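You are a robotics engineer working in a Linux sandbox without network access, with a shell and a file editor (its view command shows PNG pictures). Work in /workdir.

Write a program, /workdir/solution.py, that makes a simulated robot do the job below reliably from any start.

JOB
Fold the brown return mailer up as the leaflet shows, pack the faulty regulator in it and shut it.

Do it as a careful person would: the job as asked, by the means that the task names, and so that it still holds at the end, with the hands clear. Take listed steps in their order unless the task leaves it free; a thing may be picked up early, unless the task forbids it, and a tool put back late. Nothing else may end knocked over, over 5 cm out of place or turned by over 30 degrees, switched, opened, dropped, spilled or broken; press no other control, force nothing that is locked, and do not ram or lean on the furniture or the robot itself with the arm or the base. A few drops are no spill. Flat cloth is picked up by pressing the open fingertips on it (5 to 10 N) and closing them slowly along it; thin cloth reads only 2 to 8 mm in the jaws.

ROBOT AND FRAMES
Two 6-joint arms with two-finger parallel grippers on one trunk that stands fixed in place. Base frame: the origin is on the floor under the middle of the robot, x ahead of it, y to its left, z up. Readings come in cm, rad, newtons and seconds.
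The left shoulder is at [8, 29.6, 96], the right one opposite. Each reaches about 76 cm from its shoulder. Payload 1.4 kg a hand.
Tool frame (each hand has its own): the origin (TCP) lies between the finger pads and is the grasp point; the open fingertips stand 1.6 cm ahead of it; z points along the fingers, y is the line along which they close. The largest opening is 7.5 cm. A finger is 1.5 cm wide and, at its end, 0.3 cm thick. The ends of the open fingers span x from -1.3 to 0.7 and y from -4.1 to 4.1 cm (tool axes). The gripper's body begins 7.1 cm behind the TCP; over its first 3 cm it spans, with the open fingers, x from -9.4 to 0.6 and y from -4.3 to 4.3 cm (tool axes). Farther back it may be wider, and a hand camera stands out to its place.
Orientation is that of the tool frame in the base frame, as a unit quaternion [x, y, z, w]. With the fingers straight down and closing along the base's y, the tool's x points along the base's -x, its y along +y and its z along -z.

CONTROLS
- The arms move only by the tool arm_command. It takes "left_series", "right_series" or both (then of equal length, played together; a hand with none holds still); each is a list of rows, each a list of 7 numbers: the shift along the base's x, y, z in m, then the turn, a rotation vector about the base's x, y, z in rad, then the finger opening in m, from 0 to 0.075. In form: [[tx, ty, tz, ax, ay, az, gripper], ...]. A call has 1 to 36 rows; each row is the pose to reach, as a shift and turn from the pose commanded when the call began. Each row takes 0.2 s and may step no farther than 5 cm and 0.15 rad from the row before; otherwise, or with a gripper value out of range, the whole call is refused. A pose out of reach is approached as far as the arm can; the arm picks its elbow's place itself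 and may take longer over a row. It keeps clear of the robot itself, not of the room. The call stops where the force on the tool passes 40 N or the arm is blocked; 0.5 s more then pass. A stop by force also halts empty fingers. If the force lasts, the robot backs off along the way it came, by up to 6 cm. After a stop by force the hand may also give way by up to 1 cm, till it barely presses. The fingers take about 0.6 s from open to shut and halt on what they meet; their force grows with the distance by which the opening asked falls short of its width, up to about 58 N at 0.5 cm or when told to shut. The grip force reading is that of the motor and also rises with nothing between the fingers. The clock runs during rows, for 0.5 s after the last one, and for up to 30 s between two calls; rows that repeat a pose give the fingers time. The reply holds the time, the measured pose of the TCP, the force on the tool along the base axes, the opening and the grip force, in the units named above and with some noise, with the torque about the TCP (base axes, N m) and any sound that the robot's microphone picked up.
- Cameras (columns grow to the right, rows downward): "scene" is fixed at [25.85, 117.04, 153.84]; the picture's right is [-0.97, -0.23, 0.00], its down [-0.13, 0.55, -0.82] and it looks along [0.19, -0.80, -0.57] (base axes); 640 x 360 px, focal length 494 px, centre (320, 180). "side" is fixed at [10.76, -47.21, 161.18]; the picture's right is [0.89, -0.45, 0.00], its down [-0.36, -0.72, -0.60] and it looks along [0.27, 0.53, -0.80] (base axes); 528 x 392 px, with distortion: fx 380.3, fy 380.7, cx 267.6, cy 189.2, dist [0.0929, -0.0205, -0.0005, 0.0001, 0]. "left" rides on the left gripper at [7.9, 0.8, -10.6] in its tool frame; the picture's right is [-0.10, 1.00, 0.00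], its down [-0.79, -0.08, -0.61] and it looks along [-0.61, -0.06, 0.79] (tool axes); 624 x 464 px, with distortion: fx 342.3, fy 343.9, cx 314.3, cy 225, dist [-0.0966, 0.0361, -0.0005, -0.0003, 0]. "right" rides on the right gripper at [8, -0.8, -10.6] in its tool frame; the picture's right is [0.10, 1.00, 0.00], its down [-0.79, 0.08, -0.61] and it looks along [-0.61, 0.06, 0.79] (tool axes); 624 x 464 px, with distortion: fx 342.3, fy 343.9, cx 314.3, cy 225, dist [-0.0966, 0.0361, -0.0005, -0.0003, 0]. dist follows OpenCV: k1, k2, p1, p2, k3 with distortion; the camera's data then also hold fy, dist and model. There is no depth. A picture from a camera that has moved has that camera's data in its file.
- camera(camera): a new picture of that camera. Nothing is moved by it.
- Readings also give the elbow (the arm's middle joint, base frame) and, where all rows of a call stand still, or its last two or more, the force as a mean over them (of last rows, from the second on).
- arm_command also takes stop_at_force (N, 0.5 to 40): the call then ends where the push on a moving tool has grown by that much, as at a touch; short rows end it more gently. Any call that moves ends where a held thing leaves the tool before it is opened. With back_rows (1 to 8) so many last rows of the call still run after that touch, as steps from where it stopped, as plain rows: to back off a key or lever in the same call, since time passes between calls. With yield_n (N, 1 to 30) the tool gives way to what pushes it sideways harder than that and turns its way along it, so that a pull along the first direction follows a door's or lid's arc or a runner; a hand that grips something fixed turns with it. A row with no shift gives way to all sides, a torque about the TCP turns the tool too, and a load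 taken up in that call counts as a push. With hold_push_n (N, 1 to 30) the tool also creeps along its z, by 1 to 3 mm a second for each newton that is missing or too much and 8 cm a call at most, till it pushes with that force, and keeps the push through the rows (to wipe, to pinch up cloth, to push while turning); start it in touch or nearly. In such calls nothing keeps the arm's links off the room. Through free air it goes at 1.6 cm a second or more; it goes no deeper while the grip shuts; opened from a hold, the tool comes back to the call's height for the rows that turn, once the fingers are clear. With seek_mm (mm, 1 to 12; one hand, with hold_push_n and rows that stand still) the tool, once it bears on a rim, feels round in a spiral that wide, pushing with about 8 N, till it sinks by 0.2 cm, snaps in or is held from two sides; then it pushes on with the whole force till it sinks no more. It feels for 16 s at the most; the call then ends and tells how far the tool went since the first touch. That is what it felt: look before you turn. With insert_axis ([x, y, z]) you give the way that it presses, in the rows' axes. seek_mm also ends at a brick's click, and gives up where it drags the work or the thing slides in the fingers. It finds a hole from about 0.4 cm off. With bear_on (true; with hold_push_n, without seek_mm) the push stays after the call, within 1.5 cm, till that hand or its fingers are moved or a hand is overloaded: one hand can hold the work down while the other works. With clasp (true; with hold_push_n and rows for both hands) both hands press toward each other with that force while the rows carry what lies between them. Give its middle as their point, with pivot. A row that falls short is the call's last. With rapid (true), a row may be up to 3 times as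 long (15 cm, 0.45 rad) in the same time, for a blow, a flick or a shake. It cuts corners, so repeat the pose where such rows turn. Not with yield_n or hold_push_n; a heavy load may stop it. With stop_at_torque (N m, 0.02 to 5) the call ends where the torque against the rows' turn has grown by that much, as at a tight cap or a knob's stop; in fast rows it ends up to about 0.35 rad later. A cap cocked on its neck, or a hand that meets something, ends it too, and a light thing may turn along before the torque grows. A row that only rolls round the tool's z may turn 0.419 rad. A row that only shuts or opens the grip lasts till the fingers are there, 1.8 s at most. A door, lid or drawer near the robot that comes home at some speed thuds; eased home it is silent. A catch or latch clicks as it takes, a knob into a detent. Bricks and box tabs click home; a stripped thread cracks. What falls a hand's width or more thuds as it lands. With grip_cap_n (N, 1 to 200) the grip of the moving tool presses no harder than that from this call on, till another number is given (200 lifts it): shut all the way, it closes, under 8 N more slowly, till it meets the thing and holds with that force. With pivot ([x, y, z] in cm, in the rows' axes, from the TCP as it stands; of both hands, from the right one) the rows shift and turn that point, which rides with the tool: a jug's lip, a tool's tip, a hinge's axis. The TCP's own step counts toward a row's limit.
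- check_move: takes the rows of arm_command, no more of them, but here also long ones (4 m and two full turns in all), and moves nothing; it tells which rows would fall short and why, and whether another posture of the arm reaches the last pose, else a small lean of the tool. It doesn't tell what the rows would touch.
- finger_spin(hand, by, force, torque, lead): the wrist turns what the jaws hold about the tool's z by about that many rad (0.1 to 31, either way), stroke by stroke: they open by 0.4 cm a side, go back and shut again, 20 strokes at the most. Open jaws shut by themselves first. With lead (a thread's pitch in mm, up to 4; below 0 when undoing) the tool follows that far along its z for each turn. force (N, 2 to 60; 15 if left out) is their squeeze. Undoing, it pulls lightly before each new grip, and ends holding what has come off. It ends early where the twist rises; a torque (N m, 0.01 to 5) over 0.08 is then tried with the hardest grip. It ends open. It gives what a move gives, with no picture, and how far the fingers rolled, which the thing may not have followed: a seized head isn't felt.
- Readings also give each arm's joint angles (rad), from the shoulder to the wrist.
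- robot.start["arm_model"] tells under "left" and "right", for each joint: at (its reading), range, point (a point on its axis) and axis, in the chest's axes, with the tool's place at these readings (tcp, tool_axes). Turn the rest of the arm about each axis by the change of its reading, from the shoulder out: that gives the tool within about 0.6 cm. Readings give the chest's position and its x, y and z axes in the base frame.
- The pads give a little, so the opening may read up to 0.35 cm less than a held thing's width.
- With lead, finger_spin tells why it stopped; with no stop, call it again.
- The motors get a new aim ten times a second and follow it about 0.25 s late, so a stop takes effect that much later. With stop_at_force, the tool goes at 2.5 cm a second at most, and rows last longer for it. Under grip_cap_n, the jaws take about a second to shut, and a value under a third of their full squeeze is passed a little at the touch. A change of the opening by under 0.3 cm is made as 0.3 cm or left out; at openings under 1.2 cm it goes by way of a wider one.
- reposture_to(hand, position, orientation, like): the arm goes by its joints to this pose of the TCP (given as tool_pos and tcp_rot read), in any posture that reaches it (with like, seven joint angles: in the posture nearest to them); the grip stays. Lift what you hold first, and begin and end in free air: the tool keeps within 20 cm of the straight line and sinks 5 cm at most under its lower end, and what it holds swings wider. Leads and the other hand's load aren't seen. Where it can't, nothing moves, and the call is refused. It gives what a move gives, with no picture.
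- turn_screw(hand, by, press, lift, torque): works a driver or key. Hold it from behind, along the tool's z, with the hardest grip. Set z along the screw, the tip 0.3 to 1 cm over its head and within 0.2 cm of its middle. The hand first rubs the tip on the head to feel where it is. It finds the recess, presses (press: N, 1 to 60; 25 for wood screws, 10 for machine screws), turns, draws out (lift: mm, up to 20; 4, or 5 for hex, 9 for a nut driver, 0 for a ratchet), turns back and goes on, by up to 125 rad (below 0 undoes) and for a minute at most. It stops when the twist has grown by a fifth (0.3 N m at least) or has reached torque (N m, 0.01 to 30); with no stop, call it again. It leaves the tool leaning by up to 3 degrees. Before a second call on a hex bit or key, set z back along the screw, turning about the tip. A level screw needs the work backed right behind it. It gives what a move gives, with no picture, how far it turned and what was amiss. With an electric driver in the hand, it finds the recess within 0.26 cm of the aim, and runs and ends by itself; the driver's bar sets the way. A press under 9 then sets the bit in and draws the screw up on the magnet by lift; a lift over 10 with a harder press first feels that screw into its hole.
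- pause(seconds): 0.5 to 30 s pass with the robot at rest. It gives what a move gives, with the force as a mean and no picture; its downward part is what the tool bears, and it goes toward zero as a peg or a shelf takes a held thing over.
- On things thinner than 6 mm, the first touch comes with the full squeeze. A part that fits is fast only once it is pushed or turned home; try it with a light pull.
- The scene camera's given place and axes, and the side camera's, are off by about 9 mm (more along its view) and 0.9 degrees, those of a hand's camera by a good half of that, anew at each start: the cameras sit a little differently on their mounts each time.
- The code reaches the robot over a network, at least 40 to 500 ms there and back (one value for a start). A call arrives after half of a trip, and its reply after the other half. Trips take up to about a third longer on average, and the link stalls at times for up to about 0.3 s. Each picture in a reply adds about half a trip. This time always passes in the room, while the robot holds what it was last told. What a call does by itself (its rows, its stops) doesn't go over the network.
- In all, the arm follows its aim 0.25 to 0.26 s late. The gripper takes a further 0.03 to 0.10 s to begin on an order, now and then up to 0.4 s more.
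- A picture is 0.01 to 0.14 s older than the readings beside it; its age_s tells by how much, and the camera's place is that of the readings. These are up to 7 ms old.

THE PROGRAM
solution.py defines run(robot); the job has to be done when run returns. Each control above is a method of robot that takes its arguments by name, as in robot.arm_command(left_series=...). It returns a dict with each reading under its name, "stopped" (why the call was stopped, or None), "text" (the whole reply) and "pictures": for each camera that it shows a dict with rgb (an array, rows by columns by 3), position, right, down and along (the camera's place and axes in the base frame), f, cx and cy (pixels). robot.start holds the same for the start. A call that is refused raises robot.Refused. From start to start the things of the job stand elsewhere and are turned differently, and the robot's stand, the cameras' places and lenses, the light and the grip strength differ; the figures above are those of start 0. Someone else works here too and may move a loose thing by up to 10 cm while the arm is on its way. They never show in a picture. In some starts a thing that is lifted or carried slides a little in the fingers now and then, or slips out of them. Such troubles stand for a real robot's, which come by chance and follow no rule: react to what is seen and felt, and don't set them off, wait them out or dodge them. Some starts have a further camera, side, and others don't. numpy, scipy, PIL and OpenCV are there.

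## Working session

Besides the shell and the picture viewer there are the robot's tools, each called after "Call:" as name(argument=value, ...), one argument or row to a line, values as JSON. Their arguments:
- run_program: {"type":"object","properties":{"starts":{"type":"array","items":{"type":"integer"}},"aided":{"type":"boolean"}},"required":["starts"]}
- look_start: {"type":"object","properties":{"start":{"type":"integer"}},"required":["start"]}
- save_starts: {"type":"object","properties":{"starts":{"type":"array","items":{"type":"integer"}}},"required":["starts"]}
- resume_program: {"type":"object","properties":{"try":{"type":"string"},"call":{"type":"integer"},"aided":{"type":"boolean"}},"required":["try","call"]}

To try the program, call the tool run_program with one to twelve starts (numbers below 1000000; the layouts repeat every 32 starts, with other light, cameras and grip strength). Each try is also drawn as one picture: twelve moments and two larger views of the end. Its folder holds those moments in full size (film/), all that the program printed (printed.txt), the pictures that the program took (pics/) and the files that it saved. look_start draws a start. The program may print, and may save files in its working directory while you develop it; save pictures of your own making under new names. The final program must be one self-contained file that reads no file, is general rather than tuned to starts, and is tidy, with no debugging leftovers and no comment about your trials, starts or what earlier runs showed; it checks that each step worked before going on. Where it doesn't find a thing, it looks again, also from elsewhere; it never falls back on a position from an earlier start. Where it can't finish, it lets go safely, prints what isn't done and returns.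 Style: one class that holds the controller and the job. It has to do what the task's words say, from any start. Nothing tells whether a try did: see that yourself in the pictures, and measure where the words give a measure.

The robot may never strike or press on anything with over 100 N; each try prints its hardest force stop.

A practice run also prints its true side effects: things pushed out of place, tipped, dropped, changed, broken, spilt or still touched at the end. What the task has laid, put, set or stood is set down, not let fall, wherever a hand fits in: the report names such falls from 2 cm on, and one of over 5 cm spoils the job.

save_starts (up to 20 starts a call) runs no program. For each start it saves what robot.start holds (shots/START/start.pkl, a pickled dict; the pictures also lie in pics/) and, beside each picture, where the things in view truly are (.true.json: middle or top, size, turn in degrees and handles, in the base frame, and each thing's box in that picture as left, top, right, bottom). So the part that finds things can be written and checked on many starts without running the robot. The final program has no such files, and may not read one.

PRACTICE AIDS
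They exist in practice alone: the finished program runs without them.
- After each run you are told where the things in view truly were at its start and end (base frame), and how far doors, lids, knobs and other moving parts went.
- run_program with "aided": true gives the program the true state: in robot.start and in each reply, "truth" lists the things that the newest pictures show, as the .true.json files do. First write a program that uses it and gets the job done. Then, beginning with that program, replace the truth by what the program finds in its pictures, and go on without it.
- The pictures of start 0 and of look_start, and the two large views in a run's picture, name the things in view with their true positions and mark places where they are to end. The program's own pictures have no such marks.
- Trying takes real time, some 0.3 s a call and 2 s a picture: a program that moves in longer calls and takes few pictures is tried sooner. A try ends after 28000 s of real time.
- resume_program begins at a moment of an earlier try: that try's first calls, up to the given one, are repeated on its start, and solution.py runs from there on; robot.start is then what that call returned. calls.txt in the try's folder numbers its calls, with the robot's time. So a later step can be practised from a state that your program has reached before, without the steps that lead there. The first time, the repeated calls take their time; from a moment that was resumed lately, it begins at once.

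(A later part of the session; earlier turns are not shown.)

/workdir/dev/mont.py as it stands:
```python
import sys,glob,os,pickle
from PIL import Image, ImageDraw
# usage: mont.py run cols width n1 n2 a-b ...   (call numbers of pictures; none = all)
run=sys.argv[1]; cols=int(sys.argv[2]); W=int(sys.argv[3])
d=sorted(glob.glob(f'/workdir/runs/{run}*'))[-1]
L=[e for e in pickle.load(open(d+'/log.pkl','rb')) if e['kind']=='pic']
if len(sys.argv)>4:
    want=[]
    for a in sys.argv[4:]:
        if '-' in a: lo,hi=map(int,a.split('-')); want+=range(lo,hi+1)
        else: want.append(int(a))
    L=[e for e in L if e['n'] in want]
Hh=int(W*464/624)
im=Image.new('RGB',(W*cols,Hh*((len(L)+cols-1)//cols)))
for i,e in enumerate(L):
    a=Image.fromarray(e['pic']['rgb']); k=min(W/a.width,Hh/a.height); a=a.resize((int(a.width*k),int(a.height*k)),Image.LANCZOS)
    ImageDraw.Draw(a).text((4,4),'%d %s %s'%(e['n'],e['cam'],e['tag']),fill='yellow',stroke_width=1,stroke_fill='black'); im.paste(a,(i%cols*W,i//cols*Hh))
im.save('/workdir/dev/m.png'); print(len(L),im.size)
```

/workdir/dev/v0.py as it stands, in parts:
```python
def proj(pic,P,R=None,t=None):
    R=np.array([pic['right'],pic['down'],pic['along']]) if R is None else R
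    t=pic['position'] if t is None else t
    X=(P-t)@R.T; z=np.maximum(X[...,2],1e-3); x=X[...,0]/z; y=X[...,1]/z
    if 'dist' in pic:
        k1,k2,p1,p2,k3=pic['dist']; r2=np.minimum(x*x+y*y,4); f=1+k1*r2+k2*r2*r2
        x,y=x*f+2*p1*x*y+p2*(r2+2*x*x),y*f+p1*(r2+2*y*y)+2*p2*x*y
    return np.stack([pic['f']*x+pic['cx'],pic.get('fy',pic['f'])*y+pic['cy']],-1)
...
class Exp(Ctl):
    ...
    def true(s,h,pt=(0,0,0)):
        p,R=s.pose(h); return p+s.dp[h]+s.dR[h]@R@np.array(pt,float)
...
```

View /workdir/start0/pics/000_scene.png

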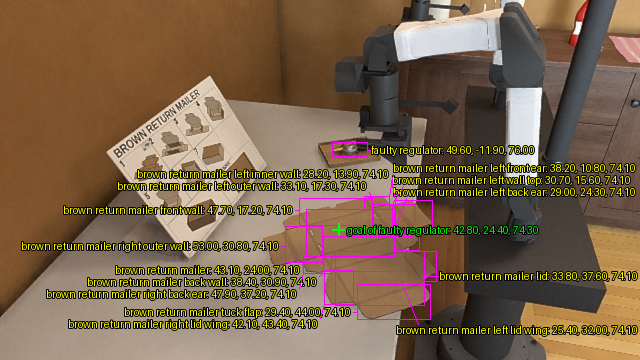

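View /workdir/dev/leaf.png

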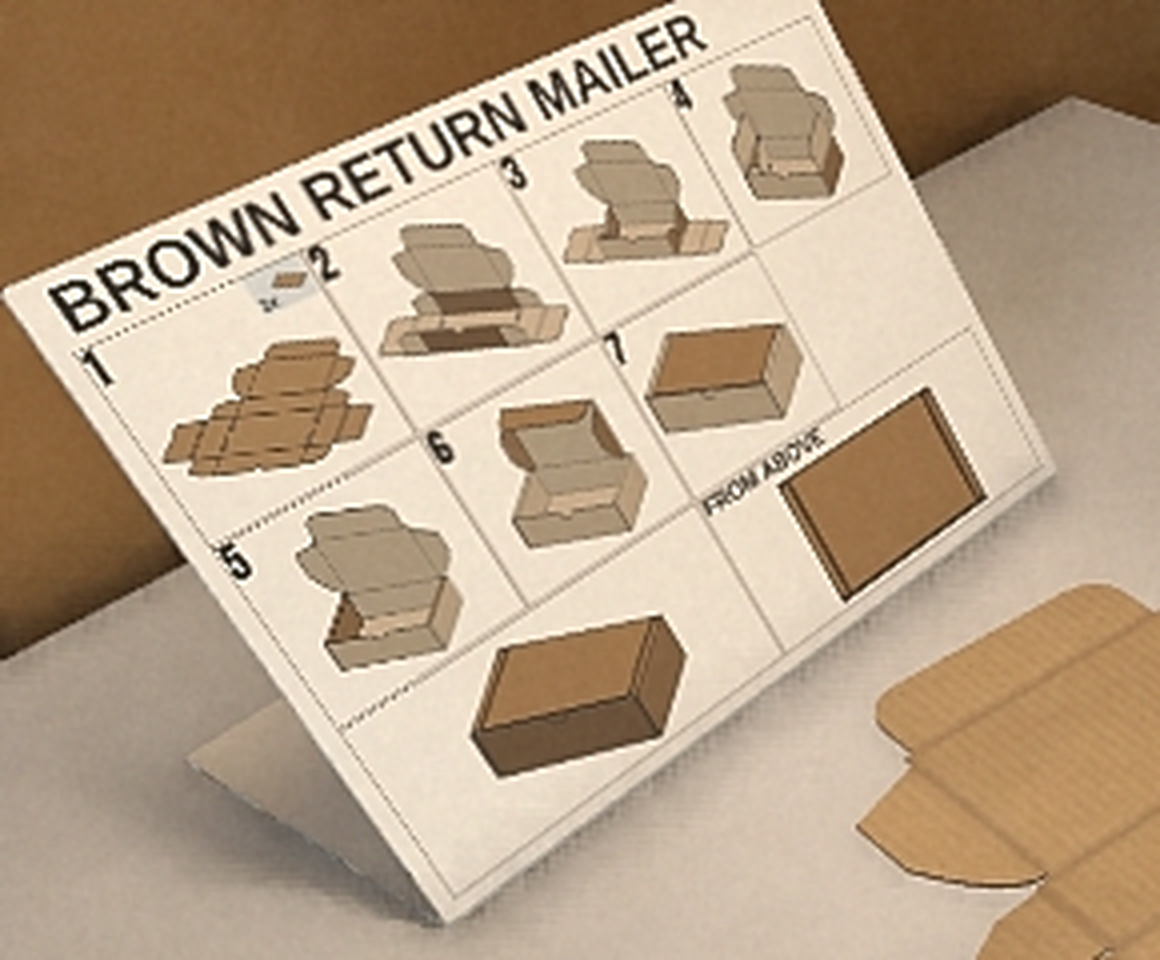

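```bash
cd /workdir; cat runs/011_start3/printed.txt; ls runs/011_start3 runs/011_start3/film; cat runs/011_start3/calls.txt | head -30; python3 dev/mont.py 011 3 520
```

```text
mount left [0.21 0.07 0.24]
cal left [-0.1   0.67 -0.  ] [0.16 3.68 2.68] 211 0.58
mount right [-0.08  0.24  0.06]
#5  left p [46.9  10.77 75.31] err [-0.15 -0.88  1.7 ] [-3.26  0.86  0.54] F [ 4.1  0.9 24. ] w 0.0
cal right [-0.31  0.4   0.39] [ 1.51 -1.51 -1.68] 123 0.55
-- 8 1.0 8 [20.15 -0.19  0.42] [-8.7 -9.2  5.1]
12.0 [20.39 -0.79  2.67] [-10.8 -10.9   2.9] [('right inner wall', 6.7), ('right wall top', 6.8), ('right outer wall', 2.8)]
  #11  None ['right hand out of reach, approached as far as the arm can: row 2 (row 2: joint 4 at its end (1 is at the shoulder); short by 0.7 cm and 0.087 rad)']
20.0 [20.73 -1.37  3.05] [ 3.1 -1.4 -1.6] []
-- 8 0 8 [20.84 -1.93  0.42] [-11.3 -15.1  15.2]
12.0 [19.84 -1.07  1.33] [ -5.9 -10.6  -2.6] [('right outer wall', 3.3)]
20.0 [19.42 -0.99  2.91] [ -5.3 -11.3  -0.1] [('right inner wall', 12.3), ('right wall top', 11.5)]
28.0 [18.42 -0.98  4.48] [ -7.2 -10.2   4. ] [('right inner wall', 33.7), ('right wall top', 12.1)]
44.0 [12.15  2.18  6.58] [4.1 2.1 0.8] [('right inner wall', 27.2)]
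runs/011_start3:
calls.txt
film
film.png
log.pkl
pics
printed.txt
solution.py

runs/011_start3/film:
00_0s.png
01_6s.png
02_6s.png
03_13s.png
04_13s.png
05_19s.png
06_19s.png
07_27s.png
08_27s.png
09_33s.png
10_33s.png
11_36s.png
1 2.2 s arm_command
2 2.6 s camera
3 6.4 s arm_command
4 6.8 s camera
5 11.2 s arm_command
6 13.5 s arm_command
7 13.9 s camera
8 17.7 s arm_command
9 19.3 s arm_command
10 19.7 s camera
11 21.3 s arm_command
12 21.7 s camera
13 23.9 s arm_command
14 27.4 s arm_command
15 29.0 s arm_command
16 29.4 s camera
17 31.0 s arm_command
18 31.5 s camera
19 33.0 s arm_command
20 33.4 s camera
21 35.2 s arm_command
22 35.6 s camera
9 (1560, 1158)
```

View /workdir/dev/m.png

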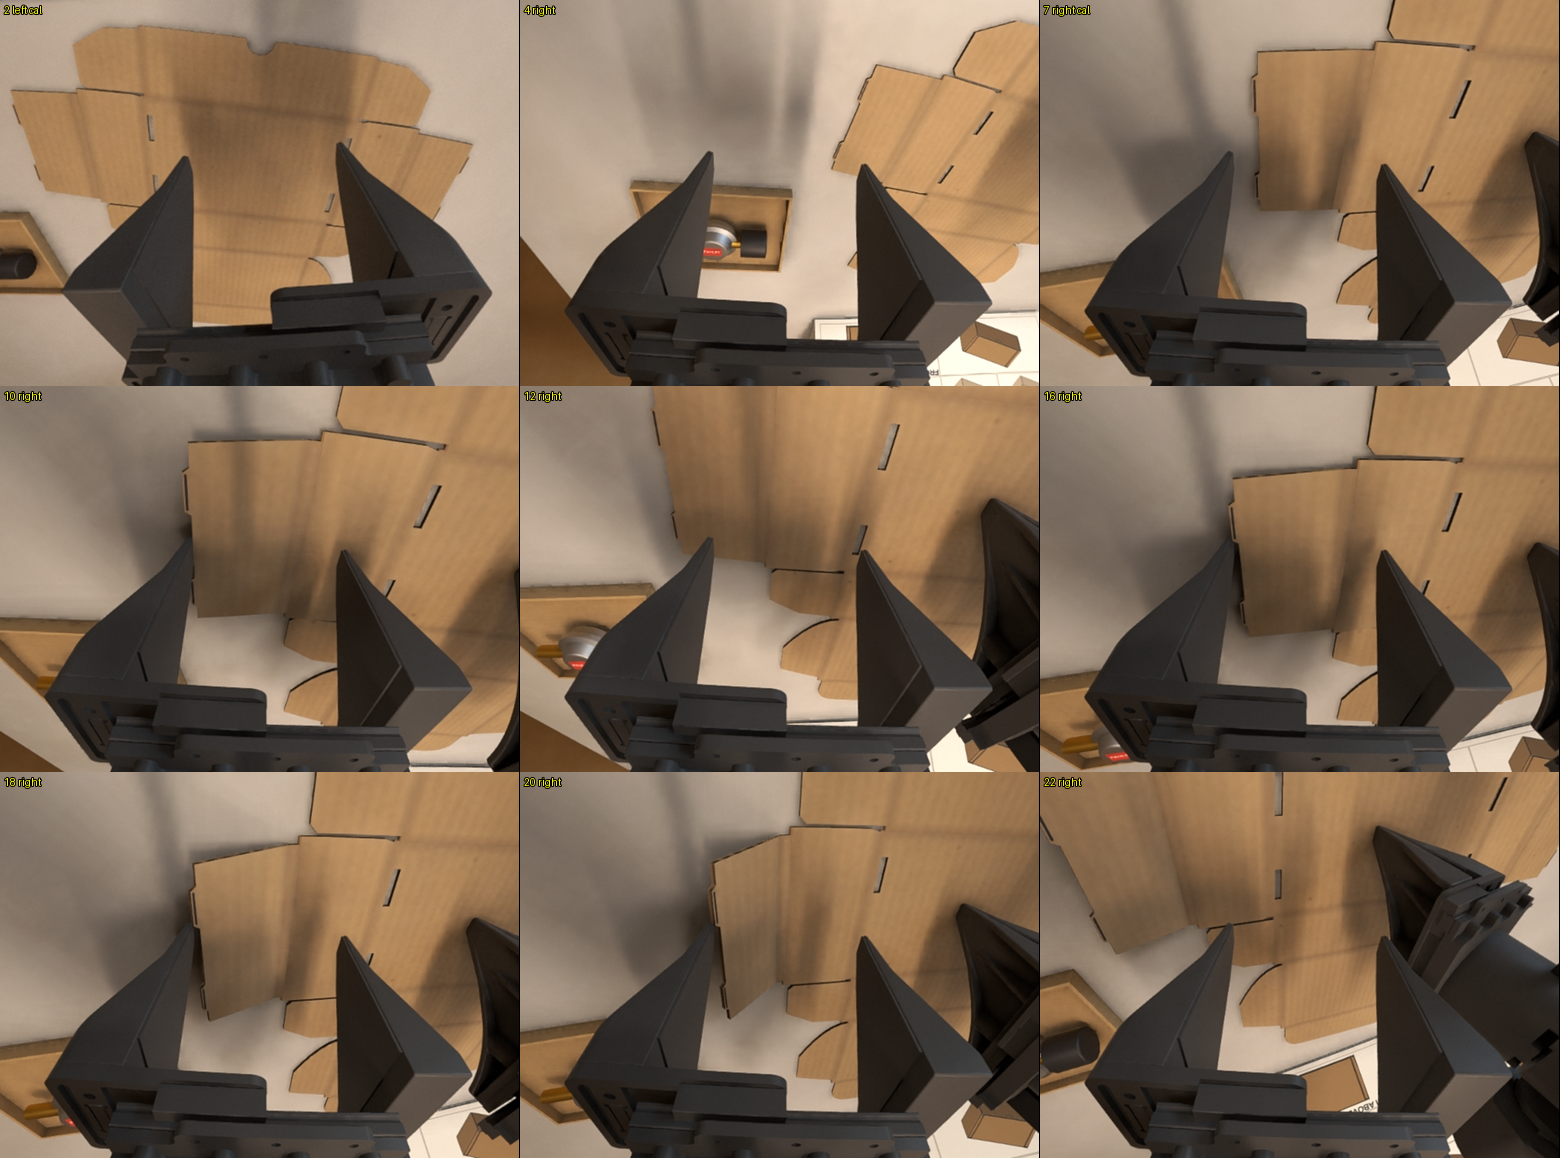

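```bash
cd /workdir; cat dev/layout.py; python3 - <<'E'
import json,glob
f=sorted(glob.glob('shots/3/**/*.true.json',recursive=True)); print(f)
print(open(f[0]).read()[:1800])
E
```

```text
import sys,pickle,numpy as np,cv2
sys.path.insert(0,'/workdir/dev')
from rect import proj
S=3; ims=[]
for s in range(32):
    d=pickle.load(open(f'/workdir/shots/{s}/start.pkl','rb'))
    Y,X=np.meshgrid(np.arange(70,-60,-1/S),np.arange(100,5,-1/S)); P=np.stack([X,Y,X*0+74],-1)
    acc=[]
    for cam in ('scene','side','left','right'):
        p=d['pictures'][cam]; uv=proj(p,P).astype(np.float32); im=cv2.remap(p['rgb'],uv[...,0],uv[...,1],1).astype(np.float32)
        im[((P-p['position'])@p['along'])<5]=0
        acc.append(im/max(np.percentile(p['rgb'],90),1)*200*(1 if cam in('scene','side') else 0.6))
    A=np.array(acc); k=A.sum(-1).argmax(0); im=np.clip(np.take_along_axis(A,k[None,...,None],0)[0],0,255).astype(np.uint8)
    for x in range(10,100,10): cv2.line(im,(0,(100-x)*S),(im.shape[1],(100-x)*S),(0,0,255) if x!=30 else (255,0,0))
    cv2.line(im,(70*S,0),(70*S,999),(0,0,255)); cv2.putText(im,str(s),(3,15),0,0.6,(255,255,0),2)
    ims.append(im)
ims=ims[int(sys.argv[1]):][:20]
cv2.imwrite('/workdir/dev/m.png',np.vstack([np.hstack(ims[i:i+5]) for i in range(0,20,5)])[...,::-1])
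['shots/3/pics/000_left.true.json', 'shots/3/pics/000_right.true.json', 'shots/3/pics/000_scene.true.json', 'shots/3/pics/000_side.true.json']
{"time_s": 0.0, "things": [{"name": "brown return mailer", "centre": [47.6, 12.7, 74.1], "size": [18.6, 11.3, 0.3], "yaw": -100.0, "tilt": 0, "foot_top_z": [74.0, 74.3], "box": [235, 168, 380, 253]}, {"name": "faulty regulator", "centre": [58.3, -19.7, 76.0], "size": [10.8, 5.2, 3.2], "yaw": 89.0, "tilt": 0, "foot_top_z": [74.4, 77.6], "box": [72, 271, 138, 301]}, {"name": "brown return mailer inside", "top": [48.0, 12.6, 74.3], "size": [14.2, 8.6], "yaw": -100.0}, {"name": "brown return mailer front wall", "centre": [39.5, 14.1, 74.1], "moves": "turns", "axis": [0.17, 0.99, 0.0], "pivot": [42.1, 13.6, 74.1], "now": 0.0, "shut_open": [90.0, 0.0], "box": [237, 128, 388, 184]}, {"name": "brown return mailer right front ear", "centre": [37.6, 2.8, 74.1], "handles": [[37.7, 0.8, 74.1]], "moves": "turns", "axis": [-0.99, 0.17, 0.0], "pivot": [37.9, 5.2, 74.1], "now": -0.0, "shut_open": [90.0, 0.0], "box": [194, 129, 238, 168]}, {"name": "brown return mailer left front ear", "centre": [41.6, 25.4, 74.1], "handles": [[42.3, 27.2, 74.1]], "moves": "turns", "axis": [0.99, -0.17, 0.0], "pivot": [40.9, 23.0, 74.1], "now": -0.0, "shut_open": [90.0, 0.0], "box": [378, 146, 424, 184]}, {"name": "brown return mailer right outer wall", "centre": [45.6, 0.8, 74.1], "moves": "turns", "axis": [-0.99, 0.17, 0.0], "pivot": [46.0, 3.5, 74.1], "now": -0.0, "shut_open": [90.0, 0.0], "box": [192, 163, 237, 241]}, {"name": "brown return mailer left outer wall", "centre": [49.7, 24.5, 74.1], "moves": "turns", "axis": [0.99, -0.17, 0.0], "pivot": [49.2, 21.9, 74.1], "now": -0.0, "shut_open": [90.0, 0.0], "box": [363, 183, 407, 257]}, {"name": "brown return mailer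 right wall top", "centre": [45.1, -2.1, 74.1], "moves": "turns", "axis": [-0.99, 0.17, 0.0], "pivot": [45.1, -1.7, 74.1], "now": 0.0, "s
```

```bash
cd /workdir; cat > dev/lay2.py <<'E'
import sys,pickle,json,glob,numpy as np,cv2
exec(open('/workdir/dev/lib.py').read()); exec(open('/workdir/dev/v0.py').read())
S=2; ims=[]; LAY={}
for s in range(32):
    th={}
    for f in glob.glob(f'/workdir/shots/{s}/pics/*.true.json'):
        for t in json.load(open(f))['things']: th[t['name']]=t
    d=pickle.load(open(f'/workdir/shots/{s}/start.pkl','rb'))
    Y,X=np.meshgrid(np.arange(75,-55,-1/S),np.arange(100,5,-1/S)); P=np.stack([X,Y,X*0+74],-1)
    acc=[]
    for cam in ('scene','side','left','right'):
        p=d['pictures'][cam]; uv=proj(p,P).astype(np.float32); im=cv2.remap(p['rgb'],uv[...,0],uv[...,1],1).astype(np.float32)
        im[((P-p['position'])@p['along'])<5]=0
        acc.append(im/max(np.percentile(p['rgb'],90),1)*200*(1 if cam in('scene','side') else 0.6))
    A=np.array(acc); k=A.sum(-1).argmax(0); im=np.clip(np.take_along_axis(A,k[None,...,None],0)[0],0,255).astype(np.uint8)
    for x in range(20,100,20): cv2.line(im,(0,(100-x)*S),(im.shape[1],(100-x)*S),(0,0,255) if x!=40 else (255,0,0))
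    cv2.line(im,(75*S,0),(75*S,999),(0,0,255)); cv2.putText(im,str(s),(3,15),0,0.6,(255,255,0),2)
    ims.append(im)
    b=th['brown return mailer']; r=th.get('faulty regulator')
    LAY[s]=th
    print(s,b['centre'][:2],b['yaw'],'|',r and (r['centre'][:2],r['yaw']),[ (k,v['centre']) for k,v in th.items() if 'mailer' not in k and 'regul' not in k and 'centre' in v])
pickle.dump(LAY,open('/workdir/dev/lay.pkl','wb'))
ims+=[ims[0]*0]*4
cv2.imwrite('/workdir/dev/m.png',np.vstack([np.hstack(ims[i:i+6]) for i in range(0,36,6)])[...,::-1])
E
python3 dev/lay2.py
```

```text
0 [43.1, 24.0] 34.0 | ([49.6, -11.9], -152.0) []
1 [46.9, 2.6] -99.0 | ([52.4, -25.3], 57.0) []
2 [40.7, 15.7] -67.0 | ([46.0, -15.9], 87.0) []
3 [47.6, 12.7] -100.0 | ([58.3, -19.7], 89.0) []
4 [41.2, 6.1] 28.0 | ([38.2, -22.0], -94.0) []
5 [49.9, 13.5] 62.0 | ([49.7, -15.7], 0.0) []
6 [41.0, 11.3] -53.0 | ([44.3, -23.3], 34.0) []
7 [46.5, 20.9] -17.0 | ([52.2, -13.7], 155.0) []
8 [53.7, 15.4] 26.0 | ([60.4, -29.6], -99.0) []
9 [48.3, 3.3] -52.0 | ([40.3, -33.1], -159.0) []
10 [33.7, 23.0] -105.0 | ([50.1, -14.2], 149.0) []
11 [45.9, 22.5] -142.0 | ([48.7, -15.6], 88.0) []
12 [49.6, 24.8] -58.0 | ([53.1, -13.1], 22.0) []
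13 [38.5, 23.9] -32.0 | ([43.9, -10.5], 131.0) []
14 [37.8, 19.0] -108.0 | ([43.5, -23.0], 97.0) []
15 [49.6, 32.7] 50.0 | ([50.5, -6.0], 151.0) []
16 [53.6, 27.3] 164.0 | ([50.9, -16.2], 31.0) []
17 [40.9, 6.8] -77.0 | ([54.7, -33.8], 29.0) []
18 [42.5, 12.3] -110.0 | ([53.0, -15.9], 98.0) []
19 [49.5, 19.9] -32.0 | ([53.4, -25.6], -50.0) []
20 [46.5, 22.1] -34.0 | ([60.0, -11.6], 126.0) []
21 [44.0, 16.5] -2.0 | ([47.3, -27.8], 5.0) []
22 [39.6, 12.2] -113.0 | ([41.7, -22.3], 58.0) []
23 [49.2, 24.4] -77.0 | ([58.2, -8.5], -45.0) []
24 [42.0, 11.0] 20.0 | ([52.4, -23.4], -29.0) []
25 [48.5, 21.3] -103.0 | ([56.1, -15.0], 99.0) []
26 [46.7, 18.0] -68.0 | ([52.5, -20.9], 174.0) []
27 [46.3, 26.2] -112.0 | ([52.9, -12.2], -161.0) []
28 [39.4, 5.6] -80.0 | ([51.8, -25.6], 40.0) []
29 [39.6, 9.9] -59.0 | ([42.8, -28.1], -89.0) []
30 [49.3, 27.9] -58.0 | ([56.7, -11.7], -88.0) []
31 [46.9, 12.7] -75.0 | ([40.1, -25.2], 173.0) []
```

View /workdir/dev/m.png

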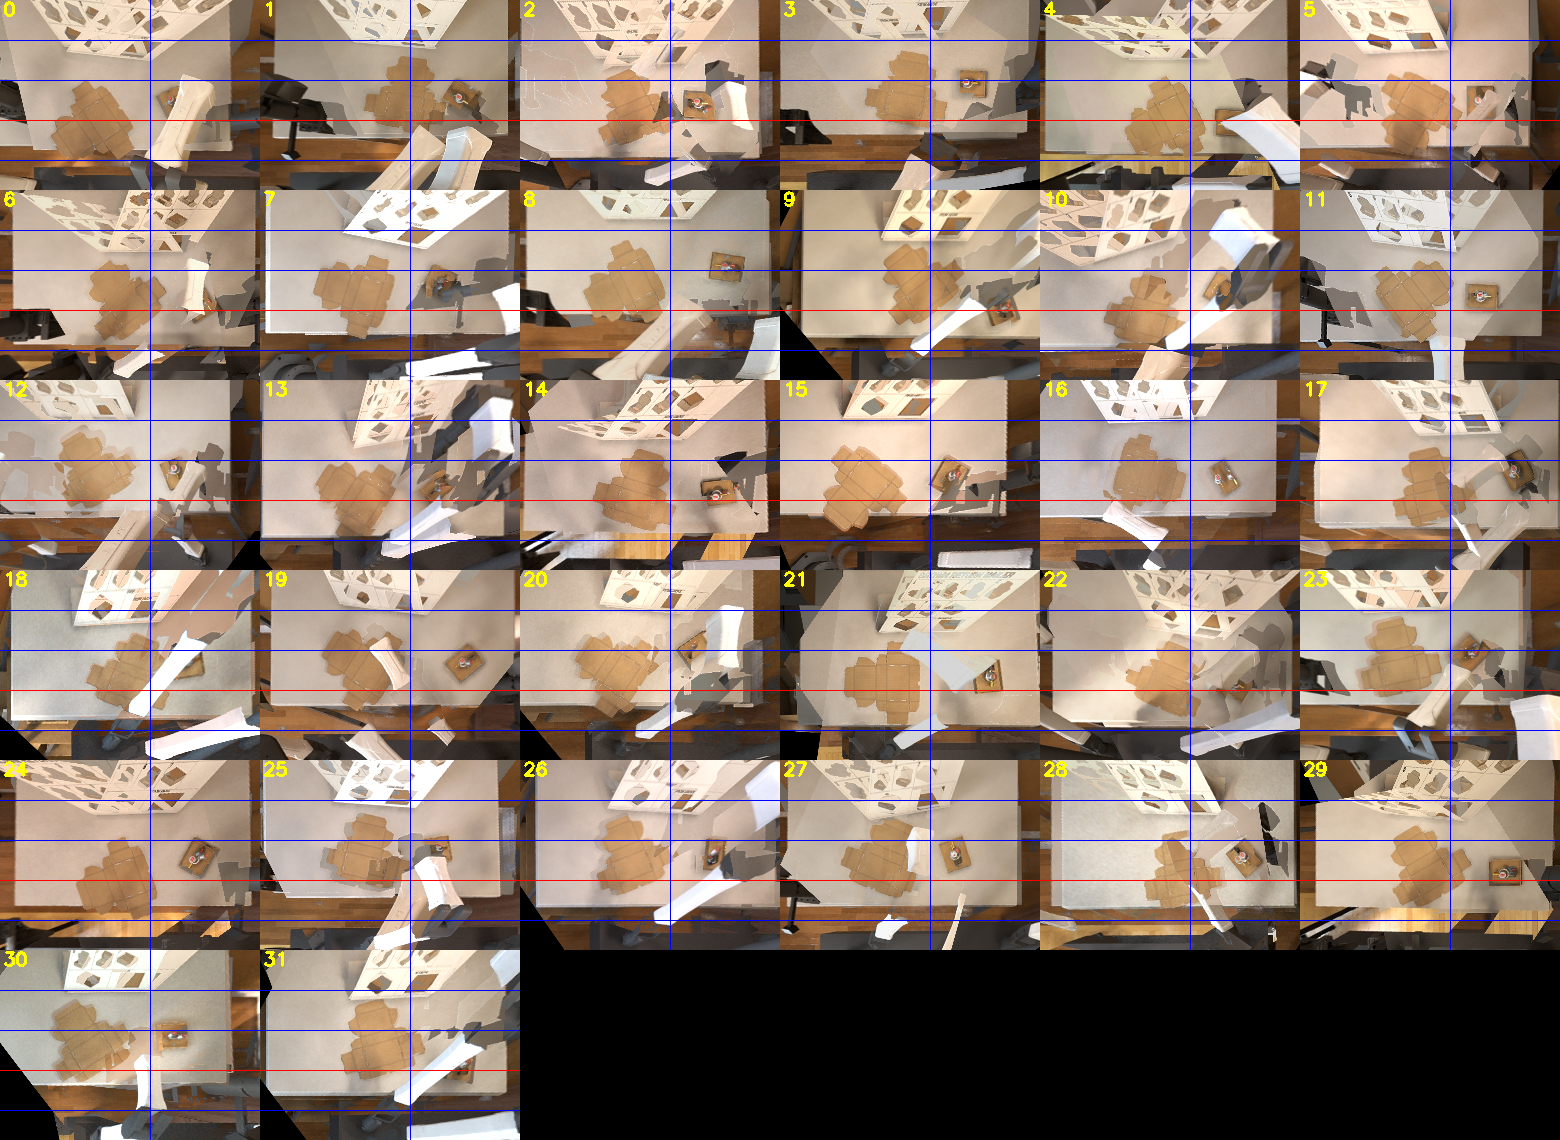

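```bash
cd /workdir
cat dev/kinfit.py; python3 - <<'E'
import pickle,numpy as np
d=pickle.load(open('/workdir/shots/0/start.pkl','rb'))
print(d.keys()); print(d['arm_model']['left']); print(d['text'][:1500])
p=d['pictures']['left']; print({k:v for k,v in p.items() if k!='rgb'})
L=pickle.load(open('/workdir/dev/lay.pkl','rb'))
for k,v in L[21].items(): print(k[13:],{a:b for a,b in v.items() if a not in('name','box','moves','shut_open','now')})
E
```

```text
import sys,pickle,numpy as np,cv2
sys.path.insert(0,'/workdir/dev')
from lib import *
from flatfit import *
from scipy.optimize import least_squares
L=[e for e in pickle.load(open('/workdir/runs/004_start21/log.pkl','rb')) if e['kind']=='pic'][:18]
d=pickle.load(open('/workdir/shots/21/start.pkl','rb')); L.insert(0,dict(pic=d['pictures']['left'],r=d,n=0))
c=[44,16.5]; yaw=np.radians(-1.55); K=Kin(d['arm_model']['left'],np.array([0,0,96.]))
D=[]
for e in L:
    (R,t),x,n,res=fit(e['pic'],c,yaw); q=np.array(e['r']['left_joint angles'])[[0,1,3,4,5,6]]
    p=np.array(e['r']['left_tool_pos']); Rt=Rot.from_quat(e['r']['left_tcp_rot']).as_matrix()
    pf,Rf,ax,pt=K.fk(q,True)
    D.append((q,x,e['pic']['position'],p,Rt,ax,pt))
print('fk vs read',np.abs([K.fk(a[0])[0]-a[3] for a in D]).max(0))
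print('cam in tool',np.round([a[4].T@(a[2]-a[3]) for a in D[:3]],2))
def grav(ax,pt,p,Rt):
    # rough link masses
    ms=[(1.4,(pt[1]+pt[2])/2,1),(1.0,(pt[2]+pt[3])/2,2),(0.45,pt[3],3),(0.4,pt[4],4),(0.8,p+Rt@[-4.4,0,-10],5)]
    return np.array([sum(np.cross((c-pt[i])/100,[0,0,-9.81*m])@ax[i] for m,c,k in ms if k>=i) for i in range(6)])
def res(v,mode):
    out=[]
    for q,x,cp,p,Rt,ax,pt in D:
        dq=v[:6].copy(); g=grav(ax,pt,p,Rt)
        if mode>=1: dq[1:5]+=v[12:16]*g[1:5]
        if mode>=2: dq[1:5]+=v[16:20]*np.tanh(g[1:5]/0.1)
        dr=dq@ax+Rt@v[9:12]; dp=dq@np.cross(ax,cp-pt)+Rt@v[6:9]
        er=dr-x[3:]; ep=dp-x[:3]+np.cross(er,np.r_[p[:2],74.3]-cp)
        out+=[*(ep/0.1),*(er/0.004)]
    return np.r_[out,v[:6]/0.03,v[6:9]/0.4,v[9:12]/0.008,v[12:]/0.02]
for mode in range(3):
    s=least_squares(res,np.zeros(20),args=(mode,)); r=s.fun[:6*len(D)].reshape(-1,6)
    print(mode,'off',np.degrees(s.x[:6]),'cam',s.x[6:9],np.degrees(s.x[9:12]),'comp',np.degrees(s.x[12:16]),np.degrees(s.x[16:]),'rms',r[:,:3].std(0)*.1,np.degrees(r[:,3:].std(0)*.004))
    if mode==1: print(np.c_[r[:,:3]*.1,np.degrees(r[:,3:]*.004),[grav(a[5],a[6],a[3],a[4]) for a in D]])
dict_keys(['stopped', 'text', 'clock', 'left_tool_pos', 'left_tcp_rot', 'left_contact_force', 'left_moment', 'left_width', 'left_grip_force', 'left_joint angles', 'left_elbow', 'right_tool_pos', 'right_tcp_rot', 'right_contact_force', 'right_moment', 'right_width', 'right_grip_force', 'right_joint angles', 'right_elbow', 'chest position', 'chest axes', 'pictures', 'arm_model'])
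{'at': [0.18134, 0.10001, 0.0, 1.71234, 1.32697, 1.56347, 0.17715], 'range': [[-2.58309, 3.01942], [-1.53589, 2.05949], [0.0, 0.0], [0.03491, 3.05433], [-1.53589, 1.53589], [0.03491, 3.10669], [-2.05949, 2.05949]], 'point': [[6.0, 30.0, -4.09], [7.97, 29.64, 0.0], [7.97, 29.64, 0.0], [10.56, 29.16, 26.27], [35.37, 24.61, 26.23], [39.27, 23.9, 18.84], [35.39, 24.58, 15.3]], 'axis': [[0.0, 0.0, -1.0], [0.1804, 0.9836, 0.0], [0.0, 0.0, 0.0], [0.1804, 0.9836, 0.0], [0.1804, 0.9836, 0.0], [0.9836, -0.1804, 0.0022], [-0.0009, 0.0075, 1.0]], 'slides': [False, False, False, False, False, False, False], 'tcp': [31.0, 24.5, 2.2], 'tool_axes': [[-1.0, 0.0043, -0.0009], [0.0043, 1.0, -0.0075], [0.0009, -0.0075, -1.0]]}
clock: 0.0
left_tool_pos: [31.0, 24.48, 98.21]
left_tcp_rot: [0.002, 1.0, -0.004, 0.001]
left_contact_force: [0.3, 0.4, -1.4]
left_moment: [-0.02, 0.01, -0.02]
left_width: 7.5
left_grip_force: 0.0
left_joint angles: [0.182, 0.099, 0.0, 1.712, 1.326, 1.564, 0.176]
left_elbow: [10.58, 29.21, 122.31]
right_tool_pos: [30.37, -39.03, 99.43]
right_tcp_rot: [0.003, 1.0, -0.004, 0.0]
right_contact_force: [1.0, -0.8, 0.0]
right_moment: [-0.03, 0.0, -0.01]
right_width: 7.5
right_grip_force: 0.1
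right_joint angles: [-0.302, 0.11, 0.0, 1.653, 1.377, 1.578, -0.295]
right_elbow: [10.69, -31.5, 122.2]
chest position: [0.01, 0.02, 96.0]
chest axes: [[1.0, 0.0, 0.0], [0.0, 1.0, 0.0], [0.0, 0.0, 1.0]]
{'position': array([ 23.05,  25.42, 108.8 ]), 'right': array([ 0.1017,  0.9948, -0.0083]), 'down': array([ 0.7868, -0.0753,  0.6125]), 'along': array([ 0.6087, -0.0688, -0.7904]), 'f': 342.3, 'cx': 314.3, 'cy': 225.0, 'fy': 343.9, 'dist': array([-0.0966,  0.0361, -0.0005, -0.0003,  0.    ]), 'model': 'radial', 'age_s': 0.025}
mailer {'centre': [44.0, 16.5, 74.1], 'size': [18.6, 11.3, 0.3], 'yaw': -2.0, 'tilt': 0, 'foot_top_z': [74.0, 74.3]}
tor {'centre': [47.3, -27.8, 76.0], 'size': [10.8, 5.2, 3.2], 'yaw': 5.0, 'tilt': 0, 'foot_top_z': [74.4, 77.6]}
mailer inside {'top': [44.0, 16.9, 74.3], 'size': [14.2, 8.6], 'yaw': -2.0}
mailer left front ear {'centre': [32.3, 8.6, 74.1], 'handles': [[30.4, 9.1, 74.1]], 'axis': [0.03, 1.0, 0.0], 'pivot': [34.8, 8.4, 74.1]}
mailer front wall {'centre': [43.8, 8.2, 74.1], 'axis': [-1.0, 0.03, 0.0], 'pivot': [43.9, 10.9, 74.1]}
mailer left lid wing {'centre': [34.3, 33.3, 74.1], 'handles': [[32.7, 34.6, 74.1]], 'axis': [0.03, 1.0, 0.0], 'pivot': [36.2, 33.0, 74.1]}
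y {'centre': [46.9, -27.8, 74.7], 'size': [16.0, 13.0, 1.4], 'yaw': 5.0, 'tilt': 0, 'foot_top_z': [74.0, 75.4]}
mailer left outer wall {'centre': [32.0, 16.8, 74.1], 'axis': [0.03, 1.0, 0.0], 'pivot': [34.7, 16.7, 74.1]}
mailer left wall top {'centre': [29.0, 16.9, 74.1], 'axis': [0.03, 1.0, 0.0], 'pivot': [29.4, 16.9, 74.1]}
mailer tuck flap {'centre': [44.6, 40.7, 74.1], 'handles': [[44.7, 42.2, 74.1]], 'axis': [1.0, -0.03, 0.0], 'pivot': [44.6, 38.4, 74.1]}
mailer left inner wall {'centre': [26.1, 17.0, 74.1], 'handles': [[24.3, 17.0, 74.1]], 'axis': [0.03, 1.0, 0.0], 'pivot': [28.7, 16.9, 74.1]}
mailer left back ear {'centre': [32.8, 25.0, 74.1], 'handles': [[30.8, 24.6, 74.1]], 'axis': [0.03, 1.0, 0.0], 'pivot': [35.2, 25.1, 74.1]}
mailer right front ear {'centre': [55.2, 8.0, 74.1], 'handles': [[57.2, 8.4, 74.1]], 'axis': [-0.03, -1.0, 0.0], 'pivot': [52.8, 7.9, 74.1]}
mailer lid {'centre': [44.4, 32.9, 74.1], 'axis': [1.0, -0.03, 0.0], 'pivot': [44.3, 27.4, 74.1]}
mailer back wall {'centre': [44.2, 24.8, 74.1], 'axis': [1.0, -0.03, 0.0], 'pivot': [44.1, 22.1, 74.1]}
mailer right outer wall {'centre': [56.0, 16.2, 74.1], 'axis': [-0.03, -1.0, 0.0], 'pivot': [53.3, 16.3, 74.1]}
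```

```bash
cd /workdir; python3 - <<'E'
import pickle,numpy as np,cv2
L=[e for e in pickle.load(open('runs/011_start3/log.pkl','rb')) if e['kind']=='pic']
a=L[7]['pic']['rgb'][40:330,180:500]; b=L[8]['pic']['rgb'][0:290,0:320]
cv2.imwrite('dev/m.png',cv2.resize(np.hstack([a,b]),None,fx=2.5,fy=2.5,interpolation=cv2.INTER_CUBIC)[...,::-1])
E
```

```text
(no output)
```

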